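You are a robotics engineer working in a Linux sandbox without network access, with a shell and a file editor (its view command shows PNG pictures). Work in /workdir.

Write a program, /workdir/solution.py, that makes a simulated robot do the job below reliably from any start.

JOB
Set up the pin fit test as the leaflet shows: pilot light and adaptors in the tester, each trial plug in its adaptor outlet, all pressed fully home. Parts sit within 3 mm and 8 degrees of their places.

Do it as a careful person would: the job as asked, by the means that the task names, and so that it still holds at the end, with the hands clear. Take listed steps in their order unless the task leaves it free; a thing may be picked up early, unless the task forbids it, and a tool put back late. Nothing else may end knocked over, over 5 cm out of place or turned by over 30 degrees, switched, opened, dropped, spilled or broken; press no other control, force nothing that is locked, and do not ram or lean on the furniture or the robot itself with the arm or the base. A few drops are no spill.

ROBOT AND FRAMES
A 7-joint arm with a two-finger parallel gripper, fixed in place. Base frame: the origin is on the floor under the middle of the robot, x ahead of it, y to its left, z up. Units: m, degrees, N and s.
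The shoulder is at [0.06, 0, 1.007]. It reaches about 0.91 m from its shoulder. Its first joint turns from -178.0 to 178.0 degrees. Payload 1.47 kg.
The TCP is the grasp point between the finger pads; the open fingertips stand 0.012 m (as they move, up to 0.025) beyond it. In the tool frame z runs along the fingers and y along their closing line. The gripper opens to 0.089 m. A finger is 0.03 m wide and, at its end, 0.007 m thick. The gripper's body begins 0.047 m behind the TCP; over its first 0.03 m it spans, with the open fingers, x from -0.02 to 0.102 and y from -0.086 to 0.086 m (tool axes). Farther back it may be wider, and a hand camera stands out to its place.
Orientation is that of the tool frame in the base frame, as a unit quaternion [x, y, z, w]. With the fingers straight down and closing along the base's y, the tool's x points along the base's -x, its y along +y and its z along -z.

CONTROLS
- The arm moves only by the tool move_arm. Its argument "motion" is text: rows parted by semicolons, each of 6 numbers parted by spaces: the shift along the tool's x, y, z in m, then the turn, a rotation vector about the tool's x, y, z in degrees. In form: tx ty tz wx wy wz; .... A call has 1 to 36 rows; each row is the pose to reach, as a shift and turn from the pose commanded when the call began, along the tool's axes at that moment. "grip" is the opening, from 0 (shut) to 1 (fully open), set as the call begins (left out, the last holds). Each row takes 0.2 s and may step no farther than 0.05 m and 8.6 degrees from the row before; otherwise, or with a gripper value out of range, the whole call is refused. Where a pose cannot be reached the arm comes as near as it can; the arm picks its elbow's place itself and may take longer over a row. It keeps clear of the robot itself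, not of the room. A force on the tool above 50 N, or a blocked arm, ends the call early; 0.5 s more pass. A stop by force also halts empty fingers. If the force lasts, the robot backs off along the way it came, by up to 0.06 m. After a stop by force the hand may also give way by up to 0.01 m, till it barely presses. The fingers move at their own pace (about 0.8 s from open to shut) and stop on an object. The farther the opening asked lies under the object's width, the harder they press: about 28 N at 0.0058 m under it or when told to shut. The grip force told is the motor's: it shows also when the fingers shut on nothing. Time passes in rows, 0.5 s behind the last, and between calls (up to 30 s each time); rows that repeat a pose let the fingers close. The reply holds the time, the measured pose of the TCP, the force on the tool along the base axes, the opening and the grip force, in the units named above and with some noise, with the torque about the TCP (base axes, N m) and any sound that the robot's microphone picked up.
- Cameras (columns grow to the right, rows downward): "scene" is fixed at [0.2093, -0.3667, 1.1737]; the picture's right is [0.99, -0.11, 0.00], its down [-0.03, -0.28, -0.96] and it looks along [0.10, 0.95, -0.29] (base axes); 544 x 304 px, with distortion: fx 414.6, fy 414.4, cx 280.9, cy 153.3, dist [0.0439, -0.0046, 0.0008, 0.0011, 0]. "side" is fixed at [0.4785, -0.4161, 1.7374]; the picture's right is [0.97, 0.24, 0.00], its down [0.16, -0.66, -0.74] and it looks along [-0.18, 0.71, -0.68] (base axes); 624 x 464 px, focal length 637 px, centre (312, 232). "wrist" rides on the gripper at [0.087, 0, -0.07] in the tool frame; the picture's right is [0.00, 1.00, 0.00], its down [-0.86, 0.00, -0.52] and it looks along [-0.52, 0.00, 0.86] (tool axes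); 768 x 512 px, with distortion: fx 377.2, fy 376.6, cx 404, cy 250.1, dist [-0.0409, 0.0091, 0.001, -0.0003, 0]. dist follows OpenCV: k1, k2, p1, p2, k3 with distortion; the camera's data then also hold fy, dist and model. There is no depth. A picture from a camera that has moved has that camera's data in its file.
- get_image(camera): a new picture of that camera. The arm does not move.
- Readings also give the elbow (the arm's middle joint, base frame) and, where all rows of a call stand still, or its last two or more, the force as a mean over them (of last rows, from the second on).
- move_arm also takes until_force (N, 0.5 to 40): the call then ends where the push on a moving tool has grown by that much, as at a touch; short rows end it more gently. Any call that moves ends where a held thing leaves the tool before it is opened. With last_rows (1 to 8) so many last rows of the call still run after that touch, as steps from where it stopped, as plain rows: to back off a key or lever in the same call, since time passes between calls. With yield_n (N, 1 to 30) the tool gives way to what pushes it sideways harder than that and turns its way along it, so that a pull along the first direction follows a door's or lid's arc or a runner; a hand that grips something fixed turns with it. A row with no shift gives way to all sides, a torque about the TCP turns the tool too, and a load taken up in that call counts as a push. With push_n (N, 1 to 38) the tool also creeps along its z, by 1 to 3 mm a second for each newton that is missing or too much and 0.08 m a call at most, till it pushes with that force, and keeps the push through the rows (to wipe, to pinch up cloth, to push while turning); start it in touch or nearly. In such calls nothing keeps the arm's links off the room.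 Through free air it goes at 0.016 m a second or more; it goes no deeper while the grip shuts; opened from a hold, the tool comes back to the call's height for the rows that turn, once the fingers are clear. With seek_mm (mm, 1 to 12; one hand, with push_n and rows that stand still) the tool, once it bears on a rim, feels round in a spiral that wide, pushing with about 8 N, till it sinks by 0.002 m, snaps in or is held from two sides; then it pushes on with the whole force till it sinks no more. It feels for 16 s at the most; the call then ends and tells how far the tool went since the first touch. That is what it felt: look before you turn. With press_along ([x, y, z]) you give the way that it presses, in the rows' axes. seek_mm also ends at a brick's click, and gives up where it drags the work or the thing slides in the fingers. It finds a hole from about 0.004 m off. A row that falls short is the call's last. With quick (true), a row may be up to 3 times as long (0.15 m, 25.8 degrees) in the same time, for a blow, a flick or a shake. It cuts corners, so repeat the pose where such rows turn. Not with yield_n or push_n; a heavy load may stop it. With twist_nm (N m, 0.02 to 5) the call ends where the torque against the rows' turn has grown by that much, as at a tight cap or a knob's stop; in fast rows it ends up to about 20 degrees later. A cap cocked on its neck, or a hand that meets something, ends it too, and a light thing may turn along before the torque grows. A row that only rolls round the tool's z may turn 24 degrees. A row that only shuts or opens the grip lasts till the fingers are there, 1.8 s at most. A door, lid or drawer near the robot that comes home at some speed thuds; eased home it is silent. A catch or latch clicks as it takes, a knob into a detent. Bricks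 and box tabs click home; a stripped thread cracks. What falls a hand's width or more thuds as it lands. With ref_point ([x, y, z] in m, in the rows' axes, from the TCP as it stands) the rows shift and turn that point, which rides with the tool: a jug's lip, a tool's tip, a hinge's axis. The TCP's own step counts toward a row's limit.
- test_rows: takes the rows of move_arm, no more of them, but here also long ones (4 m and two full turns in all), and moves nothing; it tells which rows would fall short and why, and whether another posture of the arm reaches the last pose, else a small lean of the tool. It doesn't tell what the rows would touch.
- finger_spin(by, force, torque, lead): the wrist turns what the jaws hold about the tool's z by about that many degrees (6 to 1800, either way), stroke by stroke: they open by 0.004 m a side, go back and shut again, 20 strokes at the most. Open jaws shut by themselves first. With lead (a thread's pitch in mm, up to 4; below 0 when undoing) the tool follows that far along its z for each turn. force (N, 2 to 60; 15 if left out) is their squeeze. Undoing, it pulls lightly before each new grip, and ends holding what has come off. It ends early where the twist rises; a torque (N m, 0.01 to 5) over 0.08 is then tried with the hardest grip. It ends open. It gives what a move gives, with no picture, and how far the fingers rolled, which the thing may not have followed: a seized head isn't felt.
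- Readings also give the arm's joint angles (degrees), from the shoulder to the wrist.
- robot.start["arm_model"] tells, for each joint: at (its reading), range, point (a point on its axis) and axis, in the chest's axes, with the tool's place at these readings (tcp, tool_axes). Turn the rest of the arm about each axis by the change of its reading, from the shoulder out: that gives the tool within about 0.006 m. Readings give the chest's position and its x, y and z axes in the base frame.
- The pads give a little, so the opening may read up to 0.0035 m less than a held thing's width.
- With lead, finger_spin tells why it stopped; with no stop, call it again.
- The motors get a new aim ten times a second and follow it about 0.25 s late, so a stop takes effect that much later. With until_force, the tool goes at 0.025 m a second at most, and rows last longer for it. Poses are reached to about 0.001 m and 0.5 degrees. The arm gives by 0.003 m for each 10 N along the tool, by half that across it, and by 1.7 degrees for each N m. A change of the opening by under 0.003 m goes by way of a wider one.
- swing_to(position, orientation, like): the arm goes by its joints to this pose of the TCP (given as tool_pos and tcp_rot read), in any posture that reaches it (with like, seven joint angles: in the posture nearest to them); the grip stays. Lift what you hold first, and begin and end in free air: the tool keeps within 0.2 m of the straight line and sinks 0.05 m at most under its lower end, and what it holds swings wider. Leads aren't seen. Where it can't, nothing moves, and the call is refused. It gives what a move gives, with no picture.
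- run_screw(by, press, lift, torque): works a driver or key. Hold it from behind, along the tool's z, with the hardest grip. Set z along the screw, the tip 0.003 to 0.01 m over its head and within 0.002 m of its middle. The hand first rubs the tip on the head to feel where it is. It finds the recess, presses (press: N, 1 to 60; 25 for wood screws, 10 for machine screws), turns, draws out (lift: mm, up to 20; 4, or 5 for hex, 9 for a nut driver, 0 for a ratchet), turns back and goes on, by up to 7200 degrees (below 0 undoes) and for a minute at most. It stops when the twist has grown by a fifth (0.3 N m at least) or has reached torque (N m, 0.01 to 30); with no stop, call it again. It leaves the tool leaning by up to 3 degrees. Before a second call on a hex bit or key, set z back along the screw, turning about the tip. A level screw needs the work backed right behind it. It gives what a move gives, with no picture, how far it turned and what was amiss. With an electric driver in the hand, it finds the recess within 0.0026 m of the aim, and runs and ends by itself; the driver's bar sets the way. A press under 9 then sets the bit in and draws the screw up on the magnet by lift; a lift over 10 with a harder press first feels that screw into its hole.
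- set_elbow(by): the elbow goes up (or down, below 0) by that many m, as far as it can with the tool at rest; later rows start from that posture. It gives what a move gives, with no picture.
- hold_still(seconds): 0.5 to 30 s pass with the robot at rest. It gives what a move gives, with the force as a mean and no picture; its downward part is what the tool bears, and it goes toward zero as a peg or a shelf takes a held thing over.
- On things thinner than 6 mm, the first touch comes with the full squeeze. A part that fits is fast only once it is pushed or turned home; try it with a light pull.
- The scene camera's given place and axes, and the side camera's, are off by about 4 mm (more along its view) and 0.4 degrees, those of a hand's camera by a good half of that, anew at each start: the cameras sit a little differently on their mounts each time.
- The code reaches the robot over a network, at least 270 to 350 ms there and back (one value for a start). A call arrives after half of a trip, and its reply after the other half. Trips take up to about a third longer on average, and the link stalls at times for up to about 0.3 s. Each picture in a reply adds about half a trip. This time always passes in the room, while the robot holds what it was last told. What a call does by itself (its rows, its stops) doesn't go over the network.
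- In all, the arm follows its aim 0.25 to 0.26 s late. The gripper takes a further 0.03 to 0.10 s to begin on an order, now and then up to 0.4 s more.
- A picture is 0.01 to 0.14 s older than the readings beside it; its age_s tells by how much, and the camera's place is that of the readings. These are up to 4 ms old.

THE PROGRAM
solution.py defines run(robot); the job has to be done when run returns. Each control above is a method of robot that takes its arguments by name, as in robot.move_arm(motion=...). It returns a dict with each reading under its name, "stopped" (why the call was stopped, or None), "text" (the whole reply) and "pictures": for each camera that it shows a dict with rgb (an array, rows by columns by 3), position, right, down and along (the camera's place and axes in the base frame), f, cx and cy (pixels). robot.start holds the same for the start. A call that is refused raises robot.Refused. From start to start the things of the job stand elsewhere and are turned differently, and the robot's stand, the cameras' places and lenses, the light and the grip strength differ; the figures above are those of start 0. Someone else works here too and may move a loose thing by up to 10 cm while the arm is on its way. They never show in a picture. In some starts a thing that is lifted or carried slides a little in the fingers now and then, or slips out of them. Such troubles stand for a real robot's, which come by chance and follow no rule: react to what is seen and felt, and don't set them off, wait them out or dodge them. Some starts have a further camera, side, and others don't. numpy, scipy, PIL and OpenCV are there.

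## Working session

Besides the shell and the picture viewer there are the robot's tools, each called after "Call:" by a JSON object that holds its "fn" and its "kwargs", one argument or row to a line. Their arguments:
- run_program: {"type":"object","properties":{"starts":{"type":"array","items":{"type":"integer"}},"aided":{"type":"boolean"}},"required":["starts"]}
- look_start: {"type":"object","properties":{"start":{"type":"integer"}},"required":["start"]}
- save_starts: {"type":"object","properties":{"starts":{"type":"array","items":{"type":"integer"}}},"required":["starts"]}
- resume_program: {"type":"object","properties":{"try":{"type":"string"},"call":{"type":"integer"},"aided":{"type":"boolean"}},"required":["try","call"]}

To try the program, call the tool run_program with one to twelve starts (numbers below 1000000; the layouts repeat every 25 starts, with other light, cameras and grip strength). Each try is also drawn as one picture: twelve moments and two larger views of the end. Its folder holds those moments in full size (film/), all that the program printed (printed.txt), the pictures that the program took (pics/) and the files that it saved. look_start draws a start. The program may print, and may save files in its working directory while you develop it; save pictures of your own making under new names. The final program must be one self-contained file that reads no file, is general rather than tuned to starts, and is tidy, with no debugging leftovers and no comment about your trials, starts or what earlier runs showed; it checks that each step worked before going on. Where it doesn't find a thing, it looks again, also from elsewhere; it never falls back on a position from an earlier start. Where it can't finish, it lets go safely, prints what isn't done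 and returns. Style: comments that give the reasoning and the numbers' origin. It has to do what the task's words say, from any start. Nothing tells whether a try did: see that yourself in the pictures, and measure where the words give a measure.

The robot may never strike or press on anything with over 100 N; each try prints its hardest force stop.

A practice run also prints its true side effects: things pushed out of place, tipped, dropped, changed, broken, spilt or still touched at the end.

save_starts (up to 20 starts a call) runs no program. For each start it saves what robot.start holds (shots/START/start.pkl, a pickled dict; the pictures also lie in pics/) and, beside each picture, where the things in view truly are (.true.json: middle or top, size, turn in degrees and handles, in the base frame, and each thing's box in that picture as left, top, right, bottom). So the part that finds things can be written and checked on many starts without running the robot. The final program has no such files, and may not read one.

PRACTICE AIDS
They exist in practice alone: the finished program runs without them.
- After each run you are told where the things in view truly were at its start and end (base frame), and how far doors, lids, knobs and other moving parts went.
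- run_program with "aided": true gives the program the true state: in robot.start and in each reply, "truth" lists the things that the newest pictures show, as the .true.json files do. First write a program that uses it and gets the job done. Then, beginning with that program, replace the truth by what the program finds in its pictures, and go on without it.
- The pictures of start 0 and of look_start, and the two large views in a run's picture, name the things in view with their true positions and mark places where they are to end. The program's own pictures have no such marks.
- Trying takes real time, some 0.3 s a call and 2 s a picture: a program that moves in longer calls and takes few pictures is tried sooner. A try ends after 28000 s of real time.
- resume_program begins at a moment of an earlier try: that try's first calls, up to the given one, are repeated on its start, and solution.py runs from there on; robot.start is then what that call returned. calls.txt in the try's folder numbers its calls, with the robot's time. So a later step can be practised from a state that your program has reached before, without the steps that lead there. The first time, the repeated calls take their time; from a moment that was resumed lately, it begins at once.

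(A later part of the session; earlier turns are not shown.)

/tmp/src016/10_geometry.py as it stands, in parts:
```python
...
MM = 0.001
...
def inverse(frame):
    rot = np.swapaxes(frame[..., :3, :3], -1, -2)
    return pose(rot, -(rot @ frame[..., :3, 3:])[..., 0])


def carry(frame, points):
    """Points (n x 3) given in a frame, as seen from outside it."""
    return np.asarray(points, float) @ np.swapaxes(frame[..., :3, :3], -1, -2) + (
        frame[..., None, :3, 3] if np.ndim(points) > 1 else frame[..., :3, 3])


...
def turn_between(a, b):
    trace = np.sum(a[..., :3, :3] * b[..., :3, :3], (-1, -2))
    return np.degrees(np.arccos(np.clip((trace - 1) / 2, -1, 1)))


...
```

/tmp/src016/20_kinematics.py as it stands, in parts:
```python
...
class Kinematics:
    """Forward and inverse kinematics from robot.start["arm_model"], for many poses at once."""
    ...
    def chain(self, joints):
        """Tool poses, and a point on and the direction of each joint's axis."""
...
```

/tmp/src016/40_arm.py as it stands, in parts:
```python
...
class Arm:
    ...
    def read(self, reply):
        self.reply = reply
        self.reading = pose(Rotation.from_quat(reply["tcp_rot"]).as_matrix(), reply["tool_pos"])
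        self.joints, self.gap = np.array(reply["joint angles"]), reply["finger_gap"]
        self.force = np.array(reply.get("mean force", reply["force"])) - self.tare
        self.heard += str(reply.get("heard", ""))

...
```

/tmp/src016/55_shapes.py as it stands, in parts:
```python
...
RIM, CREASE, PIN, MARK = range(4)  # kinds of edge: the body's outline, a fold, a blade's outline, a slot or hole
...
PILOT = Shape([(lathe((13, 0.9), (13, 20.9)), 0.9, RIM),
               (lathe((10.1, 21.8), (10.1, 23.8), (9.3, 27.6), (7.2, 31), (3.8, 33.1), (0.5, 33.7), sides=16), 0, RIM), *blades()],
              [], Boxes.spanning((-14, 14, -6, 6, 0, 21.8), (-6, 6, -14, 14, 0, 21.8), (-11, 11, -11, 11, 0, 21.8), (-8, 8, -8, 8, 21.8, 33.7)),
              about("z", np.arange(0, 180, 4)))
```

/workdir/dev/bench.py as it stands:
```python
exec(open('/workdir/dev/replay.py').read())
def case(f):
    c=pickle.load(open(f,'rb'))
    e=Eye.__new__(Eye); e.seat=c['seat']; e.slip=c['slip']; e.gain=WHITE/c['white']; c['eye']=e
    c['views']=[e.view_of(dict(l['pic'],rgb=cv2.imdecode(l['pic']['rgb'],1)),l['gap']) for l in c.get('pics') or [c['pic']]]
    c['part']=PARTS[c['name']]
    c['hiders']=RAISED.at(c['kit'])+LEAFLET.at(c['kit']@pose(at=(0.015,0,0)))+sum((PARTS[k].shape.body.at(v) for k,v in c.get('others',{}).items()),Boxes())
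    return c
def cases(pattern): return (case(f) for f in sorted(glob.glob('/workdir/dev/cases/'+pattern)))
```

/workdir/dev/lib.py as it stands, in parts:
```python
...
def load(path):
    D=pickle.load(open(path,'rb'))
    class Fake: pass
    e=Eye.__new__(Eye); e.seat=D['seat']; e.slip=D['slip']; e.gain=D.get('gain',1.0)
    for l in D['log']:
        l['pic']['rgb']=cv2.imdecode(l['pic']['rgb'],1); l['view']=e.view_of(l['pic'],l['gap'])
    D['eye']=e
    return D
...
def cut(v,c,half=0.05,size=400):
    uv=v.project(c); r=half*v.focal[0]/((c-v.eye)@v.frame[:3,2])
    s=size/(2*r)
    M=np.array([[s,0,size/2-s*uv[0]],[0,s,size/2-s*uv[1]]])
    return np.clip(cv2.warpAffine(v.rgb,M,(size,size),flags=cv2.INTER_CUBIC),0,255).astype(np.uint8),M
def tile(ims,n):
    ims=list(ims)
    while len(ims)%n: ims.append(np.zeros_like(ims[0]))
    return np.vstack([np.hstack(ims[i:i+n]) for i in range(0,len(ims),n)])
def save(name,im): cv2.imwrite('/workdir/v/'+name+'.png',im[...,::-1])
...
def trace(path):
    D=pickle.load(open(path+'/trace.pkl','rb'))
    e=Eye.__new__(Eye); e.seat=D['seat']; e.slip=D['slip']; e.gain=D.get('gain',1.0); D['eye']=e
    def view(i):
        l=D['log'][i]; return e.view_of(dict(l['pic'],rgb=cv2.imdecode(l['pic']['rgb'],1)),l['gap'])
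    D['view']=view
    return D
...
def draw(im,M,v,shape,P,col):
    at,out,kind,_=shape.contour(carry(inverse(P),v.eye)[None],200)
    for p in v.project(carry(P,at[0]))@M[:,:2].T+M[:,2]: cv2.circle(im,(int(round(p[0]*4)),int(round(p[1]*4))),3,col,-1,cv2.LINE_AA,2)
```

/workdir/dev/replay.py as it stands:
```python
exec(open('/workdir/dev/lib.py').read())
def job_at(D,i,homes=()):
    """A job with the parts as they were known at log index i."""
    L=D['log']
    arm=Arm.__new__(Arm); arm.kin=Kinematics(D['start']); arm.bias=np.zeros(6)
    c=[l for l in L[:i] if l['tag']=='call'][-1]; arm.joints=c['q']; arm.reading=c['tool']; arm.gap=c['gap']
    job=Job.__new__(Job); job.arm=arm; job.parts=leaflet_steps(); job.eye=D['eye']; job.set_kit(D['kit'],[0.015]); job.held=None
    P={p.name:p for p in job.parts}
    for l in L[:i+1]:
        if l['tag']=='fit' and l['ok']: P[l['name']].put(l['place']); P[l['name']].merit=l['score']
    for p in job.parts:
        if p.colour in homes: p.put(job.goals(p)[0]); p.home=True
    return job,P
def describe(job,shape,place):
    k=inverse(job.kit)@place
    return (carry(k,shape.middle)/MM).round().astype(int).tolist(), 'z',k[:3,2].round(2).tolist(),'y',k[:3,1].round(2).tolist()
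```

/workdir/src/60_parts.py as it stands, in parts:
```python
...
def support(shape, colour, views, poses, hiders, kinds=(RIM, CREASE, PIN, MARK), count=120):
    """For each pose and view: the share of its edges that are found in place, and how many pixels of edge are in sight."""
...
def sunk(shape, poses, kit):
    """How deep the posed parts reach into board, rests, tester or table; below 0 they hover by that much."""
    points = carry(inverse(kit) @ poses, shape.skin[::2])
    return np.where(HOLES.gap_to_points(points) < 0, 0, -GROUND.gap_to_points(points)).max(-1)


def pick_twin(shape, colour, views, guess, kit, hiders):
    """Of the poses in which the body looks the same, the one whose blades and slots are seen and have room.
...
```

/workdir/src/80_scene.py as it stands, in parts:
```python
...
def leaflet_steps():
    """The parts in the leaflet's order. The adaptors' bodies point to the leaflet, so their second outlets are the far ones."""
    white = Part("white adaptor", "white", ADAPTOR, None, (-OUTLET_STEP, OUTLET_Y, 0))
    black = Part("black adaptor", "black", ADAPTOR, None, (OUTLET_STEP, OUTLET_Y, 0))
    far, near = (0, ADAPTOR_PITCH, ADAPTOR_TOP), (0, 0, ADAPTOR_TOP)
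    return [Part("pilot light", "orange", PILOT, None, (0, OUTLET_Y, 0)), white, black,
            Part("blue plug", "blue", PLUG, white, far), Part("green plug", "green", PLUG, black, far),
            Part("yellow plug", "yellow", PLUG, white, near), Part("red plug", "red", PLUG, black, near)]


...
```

```bash
cd /workdir; export OMP_NUM_THREADS=1 OPENBLAS_NUM_THREADS=1; cat > dev/t46.py <<'E'
exec(open('/workdir/dev/lib.py').read())
ok=[];no=[]
for run in sorted(glob.glob('/workdir/runs/01[3-9]_start*')):
    if not os.path.exists(run+'/trace.pkl'): continue
    D=pickle.load(open(run+'/trace.pkl','rb')); L=D['log']; q=np.array(D['start']['joint angles']); kin=Kinematics(D['start'])
    for l in L:
        if l['tag']=='call':
            if 'like' in l['args']: ok.append((q,np.array(l['args']['like']),l['q']))
            q=l['q']
        if l['tag']=='refused' and 'like' in l['args']:
            a,b=l['before'][1],np.array(l['args']['like']); no.append((a,b))
            T=kin.chain(np.linspace(a,b,21))[0]; p=T[:,:3,3]
            print(run[-7:],a.round().astype(int).tolist(),b.round().astype(int).tolist(),'sink %.0f'%((min(p[0,2],p[-1,2])-p[:,2].min())/MM),'len %.0f'%(np.linalg.norm(p[-1]-p[0])/MM),'turn %.0f'%turn_between(T[0],T[-1]),'rmin %.0f'%(np.linalg.norm(p[:,:2]-kin.shoulder[:2],axis=1).min()/MM)) if len(no)%2 else 0
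print(kin.range.tolist())
ok=np.array(ok); print(len(ok))
d=np.abs(ok[:,1]-ok[:,0]); dev=np.abs(ok[:,2]-ok[:,1]).max(1)
print('step',np.percentile(d.max(1),[50,90,99,100]),'dev',np.percentile(dev,[50,90,99,99.9,100]))
print('targets min',ok[:,1].min(0).round(),'max',ok[:,1].max(0).round())
big=d.max(1)>40
print('big',big.sum(),'j6 cross',np.sum(big&(ok[:,0,5]*ok[:,1,5]<0)),'j6>110',np.sum(big&(ok[:,1,5]>110)),'j4>146',np.sum(big&(ok[:,1,3]>146)),'j6<0',np.sum(big&(ok[:,1,5]<0)),'from j4<30',np.sum(big&(ok[:,0,3]<30)))
for a,b,c in ok[dev>8][:25]: print(a.round().astype(int).tolist(),b.round().astype(int).tolist(),c.round().astype(int).tolist())
E
python dev/t46.py
```

```text
start15 [86, -4, -31, 148, 2, -8, -29] [103, 2, -34, 147, 70, -27, -73] sink 0 len 62 turn 19 rmin 486
start15 [93, -10, -32, 141, 30, -6, -46] [107, -6, -38, 137, 83, -17, -82] sink 0 len 52 turn 12 rmin 523
_start5 [98, 28, -39, 115, 26, -3, 77] [109, 37, -42, 110, 98, -17, 1] sink 0 len 62 turn 21 rmin 625
start17 [37, -17, 2, 143, 34, 40, 113] [31, 1, 26, 144, 34, -7, 42] sink 0 len 108 turn 87 rmin 431
start18 [48, -10, 5, 141, -57, 16, 62] [31, 4, 0, 154, -24, -24, 13] sink 0 len 153 turn 9 rmin 493
start18 [47, -24, 7, 141, -55, 30, 61] [-29, 4, 50, 150, -32, -14, 6] sink 0 len 239 turn 18 rmin 483
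start18 [87, -1, -14, 150, 51, -17, -26] [7, 4, 50, 153, 29, -23, 157] sink 0 len 104 turn 174 rmin 490
start18 [85, -8, -12, 150, 49, -9, -25] [65, -10, -6, 145, 75, 13, 16] sink 7 len 49 turn 77 rmin 483
start18 [51, 0, -4, 129, 14, 38, 141] [51, 12, -2, 135, 10, -11, 70] sink 5 len 95 turn 82 rmin 495
start18 [50, -14, -4, 130, 14, 52, 141] [51, 1, -2, 136, 10, 0, 70] sink 0 len 132 turn 81 rmin 451
start18 [50, -21, -3, 130, 15, 59, 141] [51, 1, -2, 136, 10, -1, 70] sink 0 len 172 turn 80 rmin 422
start22 [72, 61, 3, 24, 1, 102, 26] [15, 41, 0, 82, 65, 114, -135] sink 24 len 362 turn 125 rmin 532
start22 [72, 45, 4, 28, 0, 114, 26] [15, 41, 0, 82, 65, 114, -135] sink 2 len 340 turn 124 rmin 531
start22 [72, 45, 4, 28, 0, 114, 26] [43, 39, 2, 55, 33, 117, -55] sink 0 len 163 turn 72 rmin 531
start22 [72, 39, 4, 26, 0, 121, 26] [15, 48, 0, 82, 65, 107, -135] sink 0 len 399 turn 117 rmin 546
start22 [72, 33, 4, 24, 0, 129, 26] [15, 41, 0, 82, 65, 114, -135] sink 0 len 366 turn 124 rmin 499
start22 [72, 33, 4, 24, 0, 129, 26] [83, 44, 2, 38, -27, 135, 80] sink 0 len 130 turn 70 rmin 490
start22 [71, 24, 4, 28, 1, 134, 26] [38, 36, 2, 57, 27, 123, -59] sink 0 len 281 turn 71 rmin 440
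start22 [71, 19, 5, 25, 0, 142, 26] [37, 30, 2, 55, 27, 131, -59] sink 0 len 258 turn 73 rmin 376
start22 [71, 19, 5, 25, 0, 142, 26] [44, 19, 2, 69, 32, 127, -62] sink 0 len 186 turn 82 rmin 376
start22 [71, 13, 5, 24, 0, 150, 26] [77, 27, 3, 61, -27, 129, 87] sink 0 len 280 turn 78 rmin 308
[[-175.0, 175.0], [-116.0, 118.0], [-175.0, 175.0], [-3.0, 181.0], [-175.0, 175.0], [-95.0, 178.0], [-175.0, 175.0]]
16259
step [  1.5725  40.816  108.75   255.0538] dev [ 0.5534  2.1     5.2084 11.7817 38.3172]
targets min [ -34.  -38.  -51.   24. -121.  -86. -167.] max [120.  90.  57. 158. 122. 157. 167.]
big 1669 j6 cross 114 j6>110 7 j4>146 23 j6<0 70 from j4<30 1
[50, 14, -1, 113, 33, 64, 31] [64, -1, -1, 128, -26, 55, -59] [55, -1, 9, 128, -26, 55, -58]
[55, -1, 9, 128, -26, 55, -58] [78, -1, 0, 144, -85, 32, -148] [59, -1, 18, 144, -85, 31, -149]
[58, 51, 3, 50, -2, 79, 76] [66, 8, 0, 119, -7, 23, -138] [58, 8, 8, 120, -11, 23, -136]
[72, 43, 1, 61, -15, 79, -44] [111, 4, 0, 120, -36, 57, 11] [101, 5, 10, 119, -38, 57, 13]
[66, -11, -23, 149, -48, 12, 2] [85, -4, -28, 148, 11, -7, -36] [86, -4, -31, 148, 2, -8, -29]
[93, -10, -32, 141, 30, -6, -46] [108, 0, -36, 138, 66, -24, -59] [88, 0, -16, 138, 65, -24, -58]
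[37, -6, 2, 148, 15, 5, -54] [49, -1, 0, 151, 39, -20, -59] [38, -1, 11, 151, 39, -20, -59]
[39, 18, 0, 102, 0, 60, 68] [59, 0, 0, 123, -36, 46, -98] [47, 0, 12, 123, -36, 46, -98]
[60, 9, 5, 112, -18, 74, -25] [76, -2, 0, 139, -44, 44, -41] [64, -2, 12, 139, -44, 44, -41]
[59, -10, 9, 146, -57, 29, -72] [68, -4, -6, 136, -18, 25, -73] [60, -4, 3, 136, -17, 24, -73]
[60, -4, 3, 136, -17, 24, -73] [83, 2, -20, 131, -4, 19, -46] [59, 2, 4, 131, -6, 19, -44]
[27, -10, 12, 134, 12, 44, 41] [33, 4, 0, 117, -17, 61, 41] [22, 4, 11, 116, -18, 62, 42]
[24, -7, -2, 136, -17, 76, 74] [46, 0, 0, 135, -74, 88, 147] [32, 0, 14, 134, -74, 88, 147]
[110, 28, -51, 124, -70, -9, 96] [109, 32, -51, 116, -98, -11, 127] [100, 27, -40, 118, -97, -5, 121]
[51, 5, 3, 118, -10, 75, 48] [68, -1, 0, 136, -37, 55, 2] [56, 0, 12, 136, -37, 55, 2]
[44, 4, 4, 126, 0, 49, 25] [54, 3, 0, 127, 0, 50, 5] [46, 4, 8, 126, 0, 50, 6]
[28, 1, 8, 128, 14, 55, 45] [37, 3, 0, 126, 18, 54, 70] [29, 4, 8, 126, 18, 54, 71]
[29, 4, 8, 126, 18, 54, 71] [37, 5, 0, 128, 19, 51, 69] [29, 6, 8, 127, 18, 51, 70]
[29, 6, 8, 127, 18, 51, 70] [37, 5, 0, 128, 19, 51, 69] [29, 6, 8, 127, 18, 51, 70]
[41, 18, 3, 103, -1, 60, -106] [65, 3, 0, 120, -36, 50, -93] [56, 3, 9, 119, -37, 51, -92]
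[30, 8, 8, 125, -26, 0, -69] [40, 2, 0, 125, -35, 34, -84] [30, 2, 10, 126, -36, 34, -83]
[26, 10, 13, 125, -27, 0, -69] [40, 2, 0, 125, -35, 34, -84] [27, 2, 13, 126, -35, 34, -84]
[59, -8, 1, 102, 0, 86, -120] [36, 0, 0, 121, 34, 46, -135] [48, 0, -12, 120, 34, 46, -135]
[30, 12, 2, 116, 52, 46, 80] [47, 0, 0, 143, 88, 29, 59] [36, 0, 11, 143, 89, 29, 58]
[29, 9, 10, 125, -24, 0, -70] [40, 1, 0, 126, -35, 34, -84] [30, 1, 10, 126, -35, 34, -84]
```

```bash
cd /workdir; export OMP_NUM_THREADS=1 OPENBLAS_NUM_THREADS=1; cat > dev/t47.py <<'E'
exec(open('/workdir/dev/bench.py').read())
for pat in ('fit_white*','fit_black*'):
  for c in cases(pat):
    if not c['ok']: continue
    p=c['part']; k=inverse(c['kit'])@c['place']
    poses=c['place']@p.shape.twins
    share,sight=support(p.shape,p.colour,c['views'],poses,c['hiders'],(PIN,),60)
    sh=(share*sight).sum(1)/np.maximum(sight.sum(1),1e-6)
    lead=pick_twin(p.shape,p.colour,c['views'],c['place'],c['kit'],c['hiders'])[1]
    if lead<25: print(c['run'][2:],c['i'],p.colour,'up %.2f'%k[2,2],(k[:3,3]/MM).round().astype(int).tolist(),'lead %.0f'%lead,'share',sh.round(2).tolist()[:2],'sight',sight.sum(1).round().tolist()[:2],'sunk',(sunk(p.shape,poses,c['kit'])/MM).round().tolist()[:2])
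    else: print('   ',sh.round(2).tolist()[:2],sight.sum(1).round().tolist()[:2],round(lead),end=';')
E
python dev/t47.py | cut -c1-600
```

```text
    [0.82, 0.18] [41.0, 6.0] 51;3_start2 182 white up 1.00 [-138, -48, -20] lead 18 share [0.49, 0.0] sight [10.0, 0.0] sunk [-1.0, 4.0]
    [0.22, 0.0] [7.0, 0.0] 63;3_start7 167 white up 0.51 [-209, -73, -20] lead 8 share [0.4, 0.08] sight [14.0, 23.0] sunk [-0.0, -1.0]
    [0.18, 0.0] [9.0, 0.0] 62;    [0.63, 0.11] [9.0, 9.0] 63;    [0.58, 0.04] [69.0, 71.0] 36;    [0.33, 0.06] [122.0, 118.0] 34;    [0.63, 0.04] [112.0, 108.0] 60;    [0.39, 0.02] [108.0, 99.0] 41;    [0.7, 0.09] [104.0, 114.0] 65;    [0.62, 0.04] [80.0, 75.0] 49;    [0.59, 0.04] [68.0, 66.0] 38;    [0.2, 0.0] [6.0, 0.0] 64;    [0.44, 0.03] [25.0, 24.0] 61;    [0.35, 0.03] [25.0, 22.0] 51;    [0.7, 0.06] [80.0, 75.0] 54;    [0.48, 0.05] [166.0, 155.0] 71;    [0.6, 0.2] [12.0, 11.0] 72;    [0.47, 0.03] [44.0, 24.0] 69;    [0.17, 0.18] [16.0, 16.0] 65;5_start8 153 white up 0.67 [-231, 72, -36] 
    [0.69, 0.06] [114.0, 101.0] 71;    [0.74, 0.14] [12.0, 11.0] 64;    [0.4, 0.19] [7.0, 7.0] 67;6_start18 363 white up 1.00 [-271, -95, -35] lead 1 share [0.18, 0.27] sight [9.0, 9.0] sunk [2.0, -0.0]
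6_start18 575 white up 1.00 [2, -87, -18] lead 0 share [0.23, 0.0] sight [8.0, 0.0] sunk [-1.0, 0.0]
6_start19 787 white up 1.00 [-310, -114, -32] lead 6 share [0.0, 0.0] sight [0.0, 0.0] sunk [-1.0, -2.0]
    [0.53, 0.07] [80.0, 77.0] 36;    [0.51, 0.06] [164.0, 144.0] 71;    [0.54, 0.04] [105.0, 100.0] 51;6_start20 292 white up -0.01 [-129, -14, -18] lead 11 share [0.63, 0.04] sight [19.0, 20.0] sunk [-1.0, -1.0]
    [0.53, 0.07] [166.0, 147.0] 73;6_start20 743 white up -0.08 [-129, -14, -17] lead 0 share [0.0, 0.0] sight [0.0, 0.0] sunk [0.0, 0.0]
6_start20 793 white up -0.05 [-129, -14, -17] lead 11 share [0.41, 0.19] sight [50.0, 38.0] sunk [-1.0, -1.0]
    [0.67, 0.03] [100.0, 92.0] 62;    [0.41, 0.03] [101.0, 117.0] 40;    [0.16, 0.24] [8.0, 9.0] 30;    [0.42, 0.06] [12.0, 13.0] 54;    [0.2, 0.0] [10.0, 0.0] 58;6_start27 161 white up 1.00 [-138, -48, -20] lead 23 share [0.43, 0.0] sight [11.0, 0.0] sunk [-1.0, 5.0]
6_start32 163 white up 0.50 [-210, -73, -20] lead 2 share [0.24, 0.16] sight [3.0, 10.0] sunk [-1.0, -1.0]
    [0.39, 0.19] [38.0, 11.0] 37;    [0.56, 0.0] [21.0, 0.0] 63;    [0.68, 0.39] [8.0, 7.0] 81;    [0.39, 0.03] [46.0, 16.0] 52;    [0.0, 0.0] [0.0, 0.0] 61;    [0.0, 0.0] [0.0, 0.0] 55;    [0.0, 0.0] [0.0, 0.0] 77;    [0.01, 0.0] [3.0, 0.0] 58;    [0.0, 0.0] [0.0, 0.0] 71;    [0.45, 0.18] [4.0, 4.0] 63;    [0.71, 0.14] [167.0, 156.0] 96;    [0.46, 0.02] [169.0, 184.0] 76;    [0.0, 0.0] [0.0, 0.0] 70;    [0.61, 0.08] [115.0, 125.0] 63;    [0.61, 0.04] [156.0, 144.0] 83;    [0.62, 0.12] [172.0, 112.0] 85;5_start14 479 black up 1.00 [191, -20, -18] lead 4 share [0.0, 0.04] sight [0.0, 24.0] sunk
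    [0.76, 0.04] [119.0, 120.0] 85;    [0.78, 0.07] [104.0, 119.0] 72;    [0.77, 0.05] [109.0, 115.0] 81;    [0.06, 0.14] [8.0, 6.0] 66;    [0.57, 0.1] [58.0, 16.0] 49;    [0.39, 0.19] [63.0, 9.0] 42;    [0.55, 0.05] [7.0, 7.0] 77;    [0.31, 0.0] [43.0, 0.0] 83;    [0.52, 0.0] [46.0, 0.0] 86;    [0.48, 0.0] [10.0, 0.0] 70;    [0.0, 0.0] [0.0, 0.0] 69;    [0.0, 0.0] [0.0, 0.0] 60;    [0.54, 0.23] [45.0, 8.0] 46;    [0.0, 0.0] [0.0, 0.0] 62;    [0.7, 0.06] [164.0, 154.0] 102;    [0.68, 0.05] [190.0, 180.0] 121;    [0.68, 0.07] [138.0, 135.0] 83;    [0.55, 0.02] [225.0, 230.0] 100;    [0.73, 0.02
```

```bash
cd /workdir; export OMP_NUM_THREADS=1 OPENBLAS_NUM_THREADS=1; head -12 runs/016_start18/notes.txt | cut -c1-200; head -12 runs/016_start19/notes.txt | cut -c1-200; cat > dev/t48.py <<'E'
exec(open('/workdir/dev/replay.py').read())
ims=[]
for run,i0 in (('016_start18',None),('016_start19',None)):
    D=trace('/workdir/runs/'+run); L=D['log']
    i=[i for i,l in enumerate(L) if l['tag']=='fit' and l['name']=='pilot light' and not l['ok'] and i>60][0]
    k=[k for k in range(i) if L[k]['tag']=='fit' and L[k]['name']=='pilot light' and L[k]['ok']][-1]
    P=L[k]['place']; c=carry(P,PILOT.middle)
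    pics=[j for j in range(k-12,i) if L[j]['tag']=='pic']
    for j in pics[:6]:
        v=D['view'](j); im,M=cut(v,c,0.07,260); draw(im,M,v,PILOT,P,(255,0,255)); cv2.putText(im,'%.0f'%L[j]['time'],(5,20),0,0.6,(255,255,0),2); ims.append(im)
    while len(ims)%6: ims.append(0*ims[0])
    for l in L[k:i]:
        if l['tag']=='call': print(round(l['time'],1),(carry(inverse(D['kit']),l['tool'][:3,3])/MM).round().tolist(),l['force'].round(1).tolist(),round(l['gap']/MM,1),end=' | ')
    print()
save('a',tile(ims,6))
E
python dev/t48.py
```

```text
tester 0.82 152
fingers [-0.12  0.33 -0.3 ] 5e-05
tester 1210 12 0.0
== pilot light 49.6
   presence [('orange', 0.52, 0.52), ('white', 0.64, 0.68), ('blue', 0.54, 0.5), ('yellow', 0.7, 0.46)]
  plan orange outlet 28 23.0 22.0 [-100. -113.   -3.]
   presence [('orange', 0.46, 0.52), ('yellow', 0.49, 0.46), ('red', 0.49, 0.55)]
   pick at [-0.1 -0.1  0.7] [-0.3 -0.4  0.8]
   gap 0.0 of 27.8 [ 0.  -0.4  0.3]
the fingers did not get hold of the pilot light
   low fit pilot light 0.12
looking round for the pilot light
tester 0.79 152
fingers [ 0.09 -0.08  0.01] 0.00012
tester 1114 12 0.0
   low fit pilot light 0.31
== pilot light 70.7
   presence [('orange', 0.5, 0.48), ('blue', 0.62, 0.48), ('red', 0.58, 0.43)]
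  plan orange outlet 28 28.0 30.0 [-108. -120.   -4.]
   presence [('orange', 0.54, 0.48), ('red', 0.5, 0.43)]
   pick at [-0.1  0.1  0.2] [ 0.7  0.2 -0.1]
   gap 0.1 of 27.8 [ 0.1  0.2 -0.2]
the fingers did not get hold of the pilot light
   low fit pilot light 0.19
104.8 [-127.0, -157.0, 82.0] [-0.2, -0.0, -0.2] 42.1 | 106.6 [-62.0, -81.0, 97.0] [0.5, 0.7, 0.3] 42.1 | 108.4 [-101.0, -112.0, 83.0] [-0.1, 0.6, 0.5] 42.1 | 109.4 [-101.0, -112.0, 83.0] [0.0, -0.4, 0.1] 42.1 | 111.6 [-101.0, -112.0, 83.0] [0.1, 0.3, -0.4] 42.1 | 112.7 [-101.0, -112.0, 71.0] [-1.2, 0.3, 0.4] 42.1 | 113.8 [-100.0, -113.0, 58.0] [1.0, -0.2, 0.3] 42.1 | 114.9 [-101.0, -113.0, 45.0] [0.6, -0.6, 0.7] 42.1 | 115.9 [-101.0, -113.0, 40.0] [0.9, 0.1, 0.3] 42.1 | 117.0 [-101.0, -113.0, 34.0] [-1.1, -0.2, 0.4] 42.1 | 118.1 [-101.0, -113.0, 28.0] [0.1, 0.2, -0.0] 42.1 | 119.1 [-101.0, -113.0, 22.0] [-0.8, -0.2, 0.5] 42.1 | 120.1 [-101.0, -113.0, 17.0] [-0.7, -0.2, 0.5] 42.1 | 121.2 [-101.0, -113.0, 11.0] [-0.5, 0.2, 1.0] 42.1 | 122.3 [-101.0, -113.0, 6.0] [-0.3, -0.4, 0.8] 42.1 | 123.7 [-101.0, -113.0, 6.0] [-0.2, -0.4, 0.3] 0.0 | 124.9 [-101.0, -113.0, 6.0] [0.0, -0.4, 0.3] 0.0 | 126.3 [-101.0, -113.0, 6.0] [-0.0, -0.3, 0.4] 41.5 | 127.3 [-101.0, -113.0, 15.0] [-0.5, -0.4, -0.0] 41.5 | 128.4 [-101.0, -113.0, 25.0] [0.0, 1.3, 0.6] 41.5 | 129.4 [-101.0, -113.0, 35.0] [-0.7, -1.7, 0.1] 41.5 | 130.5 [-101.0, -113.0, 45.0] [-0.5, -0.2, 1.0] 41.5 | 131.6 [-101.0, -113.0, 64.0] [-0.5, -0.3, 0.5] 41.5 | 132.6 [-101.0, -113.0, 82.0] [-0.7, -0.3, 1.1] 41.5 | 134.2 [-101.0, -113.0, 84.0] [-0.4, -0.2, 0.5] 41.5 | 135.9 [-102.0, -145.0, 144.0] [0.8, -0.4, 0.3] 41.5 | 137.3 [-144.0, -140.0, 83.0] [-0.3, -0.5, 0.7] 41.5 | 138.3 [-144.0, -140.0, 83.0] [-0.1, -0.3, 0.7] 41.5 | 140.9 [-74.0, -161.0, 112.0] [-0.1, 0.7, 0.4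] 41.5 | 142.7 [-54.0, -89.0, 82.0] [0.7, 0.7, 0.5] 41.5 | 143.7 [-55.0, -89.0, 83.0] [0.1, -0.2, 0.8] 41.5 | 
121.3 [-83.0, -165.0, 82.0] [0.1, 0.1, 0.2] 39.2 | 123.1 [-179.0, -113.0, 117.0] [0.0, 0.1, 0.3] 38.5 | 124.9 [-108.0, -119.0, 90.0] [-0.1, -0.1, 0.4] 38.5 | 125.9 [-107.0, -119.0, 90.0] [0.2, -0.2, -0.5] 38.5 | 128.1 [-107.0, -119.0, 90.0] [-0.2, -0.1, 0.1] 38.5 | 129.2 [-107.0, -119.0, 78.0] [0.4, 0.7, -0.4] 38.5 | 130.2 [-108.0, -119.0, 66.0] [0.4, 0.4, 0.1] 38.5 | 131.3 [-108.0, -119.0, 52.0] [0.8, 0.0, 0.2] 39.5 | 132.3 [-108.0, -119.0, 47.0] [0.4, 0.3, 0.3] 38.6 | 133.4 [-108.0, -119.0, 41.0] [-0.3, 0.1, 0.1] 38.6 | 134.5 [-108.0, -118.0, 35.0] [-0.1, 0.4, 0.1] 38.6 | 135.5 [-108.0, -119.0, 30.0] [0.3, -0.4, 0.2] 38.6 | 136.6 [-108.0, -119.0, 24.0] [0.1, -0.1, 0.1] 38.6 | 137.6 [-107.0, -119.0, 18.0] [0.6, 0.4, 0.2] 38.6 | 138.7 [-107.0, -119.0, 13.0] [0.7, 0.2, -0.1] 39.3 | 140.1 [-108.0, -119.0, 13.0] [0.0, 0.4, -0.2] 0.1 | 141.4 [-108.0, -119.0, 13.0] [0.1, 0.2, -0.2] 0.1 | 142.8 [-108.0, -119.0, 13.0] [0.3, 0.0, -0.0] 38.6 | 143.8 [-108.0, -120.0, 22.0] [-0.0, 0.5, -0.6] 38.6 | 144.9 [-107.0, -119.0, 32.0] [-0.3, 0.1, -0.8] 38.6 | 145.9 [-108.0, -120.0, 43.0] [0.3, 0.0, -0.7] 38.6 | 147.0 [-107.0, -119.0, 52.0] [0.9, 0.1, 0.6] 38.6 | 148.1 [-107.0, -120.0, 71.0] [0.9, -0.2, 0.3] 38.6 | 149.2 [-107.0, -119.0, 90.0] [-0.2, -0.2, -0.7] 38.6 | 151.1 [-63.0, -96.0, 83.0] [0.3, 0.1, -0.6] 38.6 | 152.1 [-62.0, -96.0, 82.0] [-0.0, 0.1, 0.2] 38.6 | 155.4 [-101.0, -147.0, 125.0] [-1.1, -0.7, 0.4] 38.6 | 157.0 [-157.0, -122.0, 82.0] [0.3, -0.1, 0.9] 38.6 | 158.8 [-159.0, -121.0, 83.0] [0.2, 0.0, -0.2] 38.6 | 
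```

View /workdir/v/a.png

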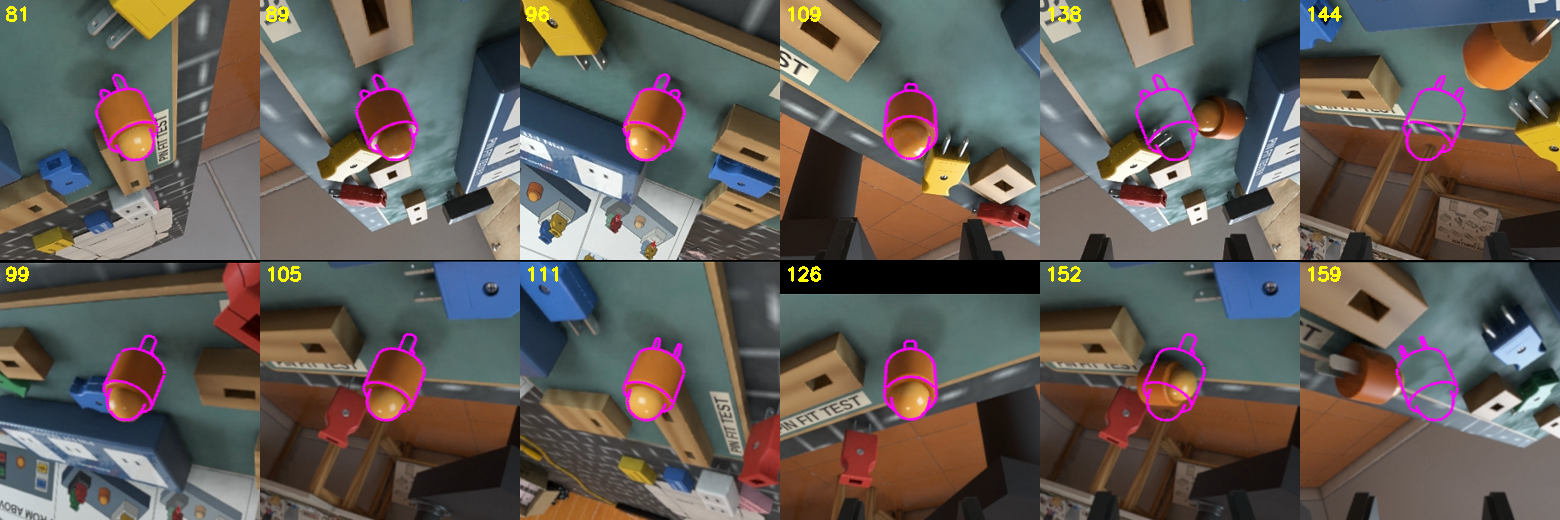

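```bash
cd /workdir; ls; wc -l src/*; cat build.sh; cat src/75_plan.py
```

```text
build.sh
dev
pics
runs
shots
solution.py
src
start0
v
   147 src/10_geometry.py
    81 src/20_kinematics.py
    61 src/25_kit.py
    58 src/30_view.py
   172 src/40_arm.py
   130 src/50_tester.py
   137 src/55_shapes.py
   303 src/60_parts.py
   104 src/70_eye.py
   231 src/75_plan.py
   276 src/80_scene.py
   360 src/90_job.py
  2060 total
#!/bin/sh
# dev build: with tracing; "final": without the DEBUG lines
cd /workdir
if [ "$1" = final ]; then cat src/*.py | grep -v '# DEBUG$' > solution.py; else cat src/*.py dev/trace.py > solution.py; fi
python -c "exec(open('solution.py').read())"
# ---------------------------------------------------------------- planning holds

def opposite_faces(shape, axis, width):
    """Jaws across the body: (closing direction, width, points midway between its two faces)."""
    first, width = unit(np.cross(axis, [0.6, 0.0, 0.8])), width * MM
    plane = np.stack(np.meshgrid(*[np.arange(-39, 40, 1.5) * MM] * 2), -1).reshape(-1, 2) @ [first, np.cross(axis, first)]
    points = shape.middle + plane
    inside = [np.min([shape.depth(planes, points + side * (width / 2 - 0.3 * MM) * axis) for planes in shape.planes], 0) < 0
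              for side in (-1, 1)]
    return axis, width, points[np.all(inside, 0)]


def end_to_end(shape):
    """Jaws on the top and on both blades' tips: good only for moving a part out of a corner."""
    # A plug's flat top lies steady even with one blade gripped, so its patch counts as wider than the tips are.
    spans = (-7, -1, 1, 7) if shape is PLUG else (-7, 7)
    return UP, shape.top + BLADE * MM, np.array([(x * MM, y * MM, (shape.top - BLADE * MM) / 2) for x in spans for y in (-2, 2)])


class Holds:
    """The ways to hold a shape in some jaws, as tool frames in the part's frame.

    Holds of one family differ only in where the pads lie on the faces."""

    def __init__(self, shape, jaws, across):
        rows = []
        for axis, width, face in jaws:
            first = unit(np.cross(axis, UP if abs(axis[2]) < 0.5 else [1.0, 0, 0]))
            turns = np.array([np.c_[side * first, side * axis, np.cross(first, axis)] @ about("y", angle)
                              for side in (-1, 1) for angle in np.arange(0, 360, 7.5)])
            tips = np.array([(x, 0, z) for x in across for z in (-10, -6, -2, 1, 3, 5, 8, 11, 14, 18, 22)]) * MM
            frames = (pose(turns, face.mean(0))[:, None] @ pose(at=tips - [0, 0, fingertip(width)])).reshape(-1, 4, 4)
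            family = np.repeat(np.arange(len(turns)), len(tips)) + 1000 * len(rows)
            patches = [self.patch(batch, face, width) for batch in np.split(frames, len(turns))]
            centre, spread, cover = (np.concatenate(column) for column in zip(*patches))
            # Friction resists pivoting by the patch's spread; the push home acts along the blades.
            lever = np.abs(np.cross(centre, UP) @ axis)
            # Pads that end at the rim of a narrow face may slip off it.
            keep = np.nonzero((spread > 3.5 * MM) & (cover > 2.5 * MM))[0]
            keep = keep[(fingers(width + 3 * MM).clearance(frames[keep], shape.solid) > 0.5 * MM)
                        & (palm(width).clearance(frames[keep], shape.solid) > 4 * MM)]
            flaw = (np.maximum(0, 7 * MM - spread) / (2.5 * MM) + np.maximum(0, 8 * MM - cover) / (4 * MM)
                    + 0.4 * lever / np.maximum(spread, MM) + 0.01 * np.abs(carry(inverse(frames), shape.middle)[:, 0]) / MM)
            rows.append((frames[keep], np.full(len(keep), width), family[keep], flaw[keep] + 1.5 * (width > shape.top + MM and axis[2] > 0.5)))
        self.frames, self.width, self.family, self.flaw = (np.concatenate(column) for column in zip(*rows))

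    @staticmethod
    def patch(frames, face, width):
        """Of the patch of a face that the pads cover: its centre, its spread, and how far it reaches up the pads."""
        local = carry(inverse(frames), face)
        depth = fingertip(width) - local[..., 2]
        touch = (np.abs(local[..., 0]) < 14 * MM) & (depth > MM) & (depth < 39 * MM)
        count = np.maximum(touch.sum(1), 1)
        centre = touch @ face / count[:, None]
        return centre, np.sqrt((touch * np.sum((face - centre[:, None]) ** 2, -1)).sum(1) / count), np.where(touch, depth, 0).max(1)


@functools.cache
def holds_of(shape):
    x, y, z = np.eye(3)
    if shape is ADAPTOR:
        return Holds(shape, [opposite_faces(shape, *jaws) for jaws in ((x, 35.9), (y, 65.8), (z, ADAPTOR_TOP))], range(-24, 25, 6))
    if shape is PILOT:
        jaws = [opposite_faces(shape, about("z", angle) @ x, 27.8) for angle in range(0, 180, 15)]
        return Holds(shape, jaws + [end_to_end(shape)], range(-10, 11, 5))
    return Holds(shape, [opposite_faces(shape, x, 27.3), opposite_faces(shape, y, 15.7), end_to_end(shape)], range(-16, 17, 4))


def way_out(tools):
    """The steepest direction in which open fingers slide off what stands between them."""
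    closing = tools[..., :3, 1]
    return unit(UP - closing[..., 2:] * closing)


@dataclasses.dataclass
class Stop:
    """The hand where it takes or leaves a part."""
    kind: str           # what the part is in or on: "outlet", "hole" or "ground"
    place: np.ndarray   # of the part
    hold: np.ndarray    # the tool in the part's frame
    width: float        # of the part between the pads
    opening: float      # of the fingers round the part
    tool: np.ndarray
    out: np.ndarray     # where the open fingers have slid off the part
    above: np.ndarray   # straight over `tool`, higher than any loose part
    joints: np.ndarray  # the posture there


class Planner:
    """Chooses the hold for one part, and a place on the way if no one hold will do."""

    SHORTS = np.array([0, 2, 4, 6]) * MM  # the hand may stop that far short in an outlet: the blades are in by 9 mm then

    def __init__(self, arm, shape, kit, fixed, loose, bold=False):
        self.arm, self.shape, self.kit, self.fixed, self.loose = arm, shape, kit, fixed, loose
        self.holds = holds_of(shape)
        # A part's place is known to 0.6 mm. The hand keeps twice that from all things, and the open fingers
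        # four times that from the part; a bold plan counts on the finger boxes being 1.5 mm too thick.
        self.least, self.spare = (0.2 * MM, 1.6 * MM) if bold else (1.2 * MM, 2.5 * MM)

    def room(self, tools, width, spare):
        """Room round the hand. Loose parts get 1.5 mm more, as they topple, and the palm 4 mm more."""
        jaws = fingers(width + 2 * spare, width)
        room = jaws.clearance(tools, self.fixed, 8 * MM)
        i = np.nonzero(room > 0)[0]
        room[i] = np.minimum(room[i], jaws.clearance(tools[i], self.loose, 10 * MM) - 1.5 * MM)
        i = np.nonzero(room > 0)[0]
        room[i] = np.minimum(room[i], palm(width + 2 * spare).clearance(tools[i], self.fixed + self.loose, 12 * MM) - 4 * MM)
        return room

    def rate(self, place, among, shorts=(0,)):
        """What each hold costs with the part at a place."""
        holds, tools = self.holds, place @ self.holds.frames
        cost = np.full(len(tools), np.inf)
        among = among & (tools[:, 2, 2] < -0.1) & (np.abs(tools[:, 2, 1]) < 0.85)
        for width, short in itertools.product(np.unique(holds.width[among]), shorts):
            i = np.nonzero(among & (holds.width == width) & np.isinf(cost))[0]
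            room = self.room(shifted(tools[i], short * UP), width, self.spare)
            i, room = i[room > self.least], room[room > self.least]
            cost[i] = np.maximum(0, 4.5 * MM - room) / (4 * MM) + short / (8 * MM)
        # One hold of each family stands for all of it in the test of reach.
        free = np.nonzero(np.isfinite(cost))[0]
        free = free[np.argsort(cost[free] + holds.flaw[free])]
        _, first, member = np.unique(holds.family[free], return_index=True, return_inverse=True)
        cost[free] += 0.7 * self.arm.kin.solve(tools[free[first]])[1][member]
        return cost

    def rate_outlet(self, place, among):
        """As rate, for plugging in: an upright hand pushes straightest, and the camera should see the pilot's blades."""
        cost = self.rate(place, among, self.SHORTS) + 1.2 * (1 + self.holds.frames[:, 2, 2]) + 0.5 * self.holds.flaw
        if self.shape is PILOT:
            cost += np.maximum(0, 65 - angle_between(carry(self.holds.frames, CAMERA_SEAT), UP)) / 20
        return cost

    def stop(self, kind, place, hold, width):
        """Work out one hold at one place in full; None if the arm or the way out doesn't allow it."""
        tools = shifted(place @ hold, self.SHORTS[:1 if kind == "ground" else None, None] * UP)
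        tools = tools[self.room(tools, width, self.spare) > self.least]
        if not len(tools) or tools[0, 2, 2] > -0.05:
            return None
        tool, solid = tools[0], self.shape.solid.at(inverse(hold))
        lowest = (hand(width + 14 * MM) + solid).at(tool).corners()[:, 2].min()
        # 65 mm take a plug's blades over its neighbour.
        above = shifted(tool, max(0.065, self.kit[2, 3] + CEILING * MM + 0.01 - lowest) * UP)
        out = shifted(tool, 0.04 * way_out(tool))
        joints, strain = self.arm.kin.solve(tool)
        raised, reached = self.arm.kin.follow(np.array([out, above]), np.repeat(joints, 2, 0))
        if not (np.isfinite(strain[0]) and reached.all() and np.isfinite(self.arm.kin.strain(raised)).all()):
            return None
        if self.arm.room(joints, Boxes(), self.fixed + self.loose)[0] < 0.01:
            return None
        # The fingers open as wide as they can without coming nearer to anything than they have to.
        path = np.concatenate([np.linspace(tool, out, 7), np.linspace(out, above, 5)[1:]])
        rooms = {spare: self.room(path, width, spare).min() for spare in (7 * MM, 5.5 * MM, 4 * MM, self.spare)}
        spare = max(rooms, key=lambda spare: min(rooms[spare], spare - MM))
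        own = min(palm(width).clearance(path, solid.at(tool)).min() - 3 * MM,
                  fingers(width + 2 * spare).clearance(path[6:], solid.at(tool)).min() - MM)
        if rooms[spare] < 0.5 * self.least or own < 0:
            return None
        return Stop(kind, place, hold, width, width + 2 * spare, tool, out, above, raised[1])

    def best(self, cost, start, kind, end):
        """The cheapest hold that works out at both places: (its cost, its family, both stops)."""
        tried = []
        for i in np.argsort(cost)[:600]:
            if np.isinf(cost[i]) or len(tried) > 30:
                break
            if tried.count(self.holds.family[i]) < 2:
                tried.append(self.holds.family[i])
                take = self.stop("ground", start, self.holds.frames[i], self.holds.width[i])
                leave = take and self.stop(kind, end, take.hold, take.width)
                if leave:
                    return cost[i], tried[-1], take, leave
        return np.inf, None, None, None

    def waysides(self, now):
        """Where a part can wait to be taken anew: upright in a rest's hole, or lying on a free patch of the board."""
        places = [self.kit @ pose(about("z", turn), np.array([x, y, REST_Z]) * MM) for x, y in REST_HOLES for turn in (0, 180)]
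        places = [("hole", place) for place in places  # with its weight on the rest
                  if RAISED.at(self.kit).gap_to_points(carry(place, self.shape.middle * [1, 1, 0])) < MM]
        if self.shape is ADAPTOR:
            lying = [about("y", 90), about("y", -90), about("x", 180)]
        elif self.shape is PLUG:
            lying = about("x", 90) @ about("z", np.arange(0, 360, 90))
        else:
            lying = [about("x", 90) @ about("z", np.degrees(np.arctan2(now[2, 0], now[2, 1])))]
        spots = np.array([(x, y, BOARD_Z) for x in range(-135, 136, 15) for y in (-115, -100, -85)]
                         + [(x, y, BOARD_Z) for x in (-133, 133) for y in (-60, -30, 0)]) * MM
        for rot, yaw, side in itertools.product(lying, range(0, 360, 30), (-1, 1)):
            foot = np.r_[(rot @ self.shape.middle)[:2], (self.shape.skin @ rot[2]).min()]
            poses = self.kit @ pose(about("z", yaw), spots[spots[:, 0] * side > 0]) @ pose(rot, -foot)
            room = self.shape.solid.clearance(poses, RAISED.at(self.kit) + self.loose, 0.05)
            if room.max() > 6 * MM:
                places.append(("ground", poses[room.argmax()]))
        return [(kind, place) for kind, place in places
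                if self.shape.solid.clearance(place, self.loose)[0] > 6 * MM and unlike(self.shape, place, now) > 0.015]

    @staticmethod
    def few(cost, count=1500):
        """An even sample of the holds that cost at most 3 more than the best."""
        good = np.nonzero(cost < cost.min() + 3)[0]
        return np.isin(np.arange(len(cost)), np.random.default_rng(0).permutation(good)[:count])

    def plan(self, start, goals, shunned=()):
        """The next move towards one of the goals, or with none just to a free place: (family, both stops), or None.

        A straight move is taken unless it is poor (a cost over 3.5) and a way with a halt is cheaper."""
        anyhow = np.ones(len(self.holds.flaw), bool)
        taking = self.rate(start, anyhow) + self.holds.flaw + 2 * np.sum(self.holds.family[:, None] == np.array(shunned), 1)
        plans = [self.best(taking + self.rate_outlet(goal, np.isfinite(taking)), start, "outlet", goal) for goal in goals]
        cheapest, *plan = min(plans, key=lambda plan: plan[0], default=(np.inf, None))
        if cheapest > 3.5 and np.isfinite(taking).any():
            endings = [self.rate_outlet(goal, anyhow) + self.holds.flaw for goal in goals]
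            ending = np.min(endings, 0) if goals else np.full(len(anyhow), np.inf)
            first, second, halts = self.few(taking), self.few(ending), []
            for kind, place in self.waysides(start):
                leaving = 1.5 + taking + self.rate(place, first) + 0.6 * (kind == "hole") * (1 + self.holds.frames[:, 2, 2])
                # With no way on from there yet, a place where the part stands more upright may still open one.
                dead_end = 12 - 2 * place[2, 2]
                if leaving.min() + min(ending.min(), dead_end) < cheapest:
                    onward = self.rate(place, second)
                    halts.append((leaving.min() + min((onward + ending).min(), dead_end), kind, place, leaving, onward, dead_end))
            for hope, kind, place, leaving, onward, dead_end in sorted(halts, key=lambda halt: halt[0])[:25]:
                if hope < cheapest:
                    cost, *moves = self.best(leaving, start, kind, place)
                    cost += min([dead_end] + [self.best(onward + ending, place, "outlet", goal)[0] for ending, goal in zip(endings, goals)])
                    if cost < cheapest:
                        cheapest, plan = cost, moves
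        return plan if np.isfinite(cheapest) else None
```

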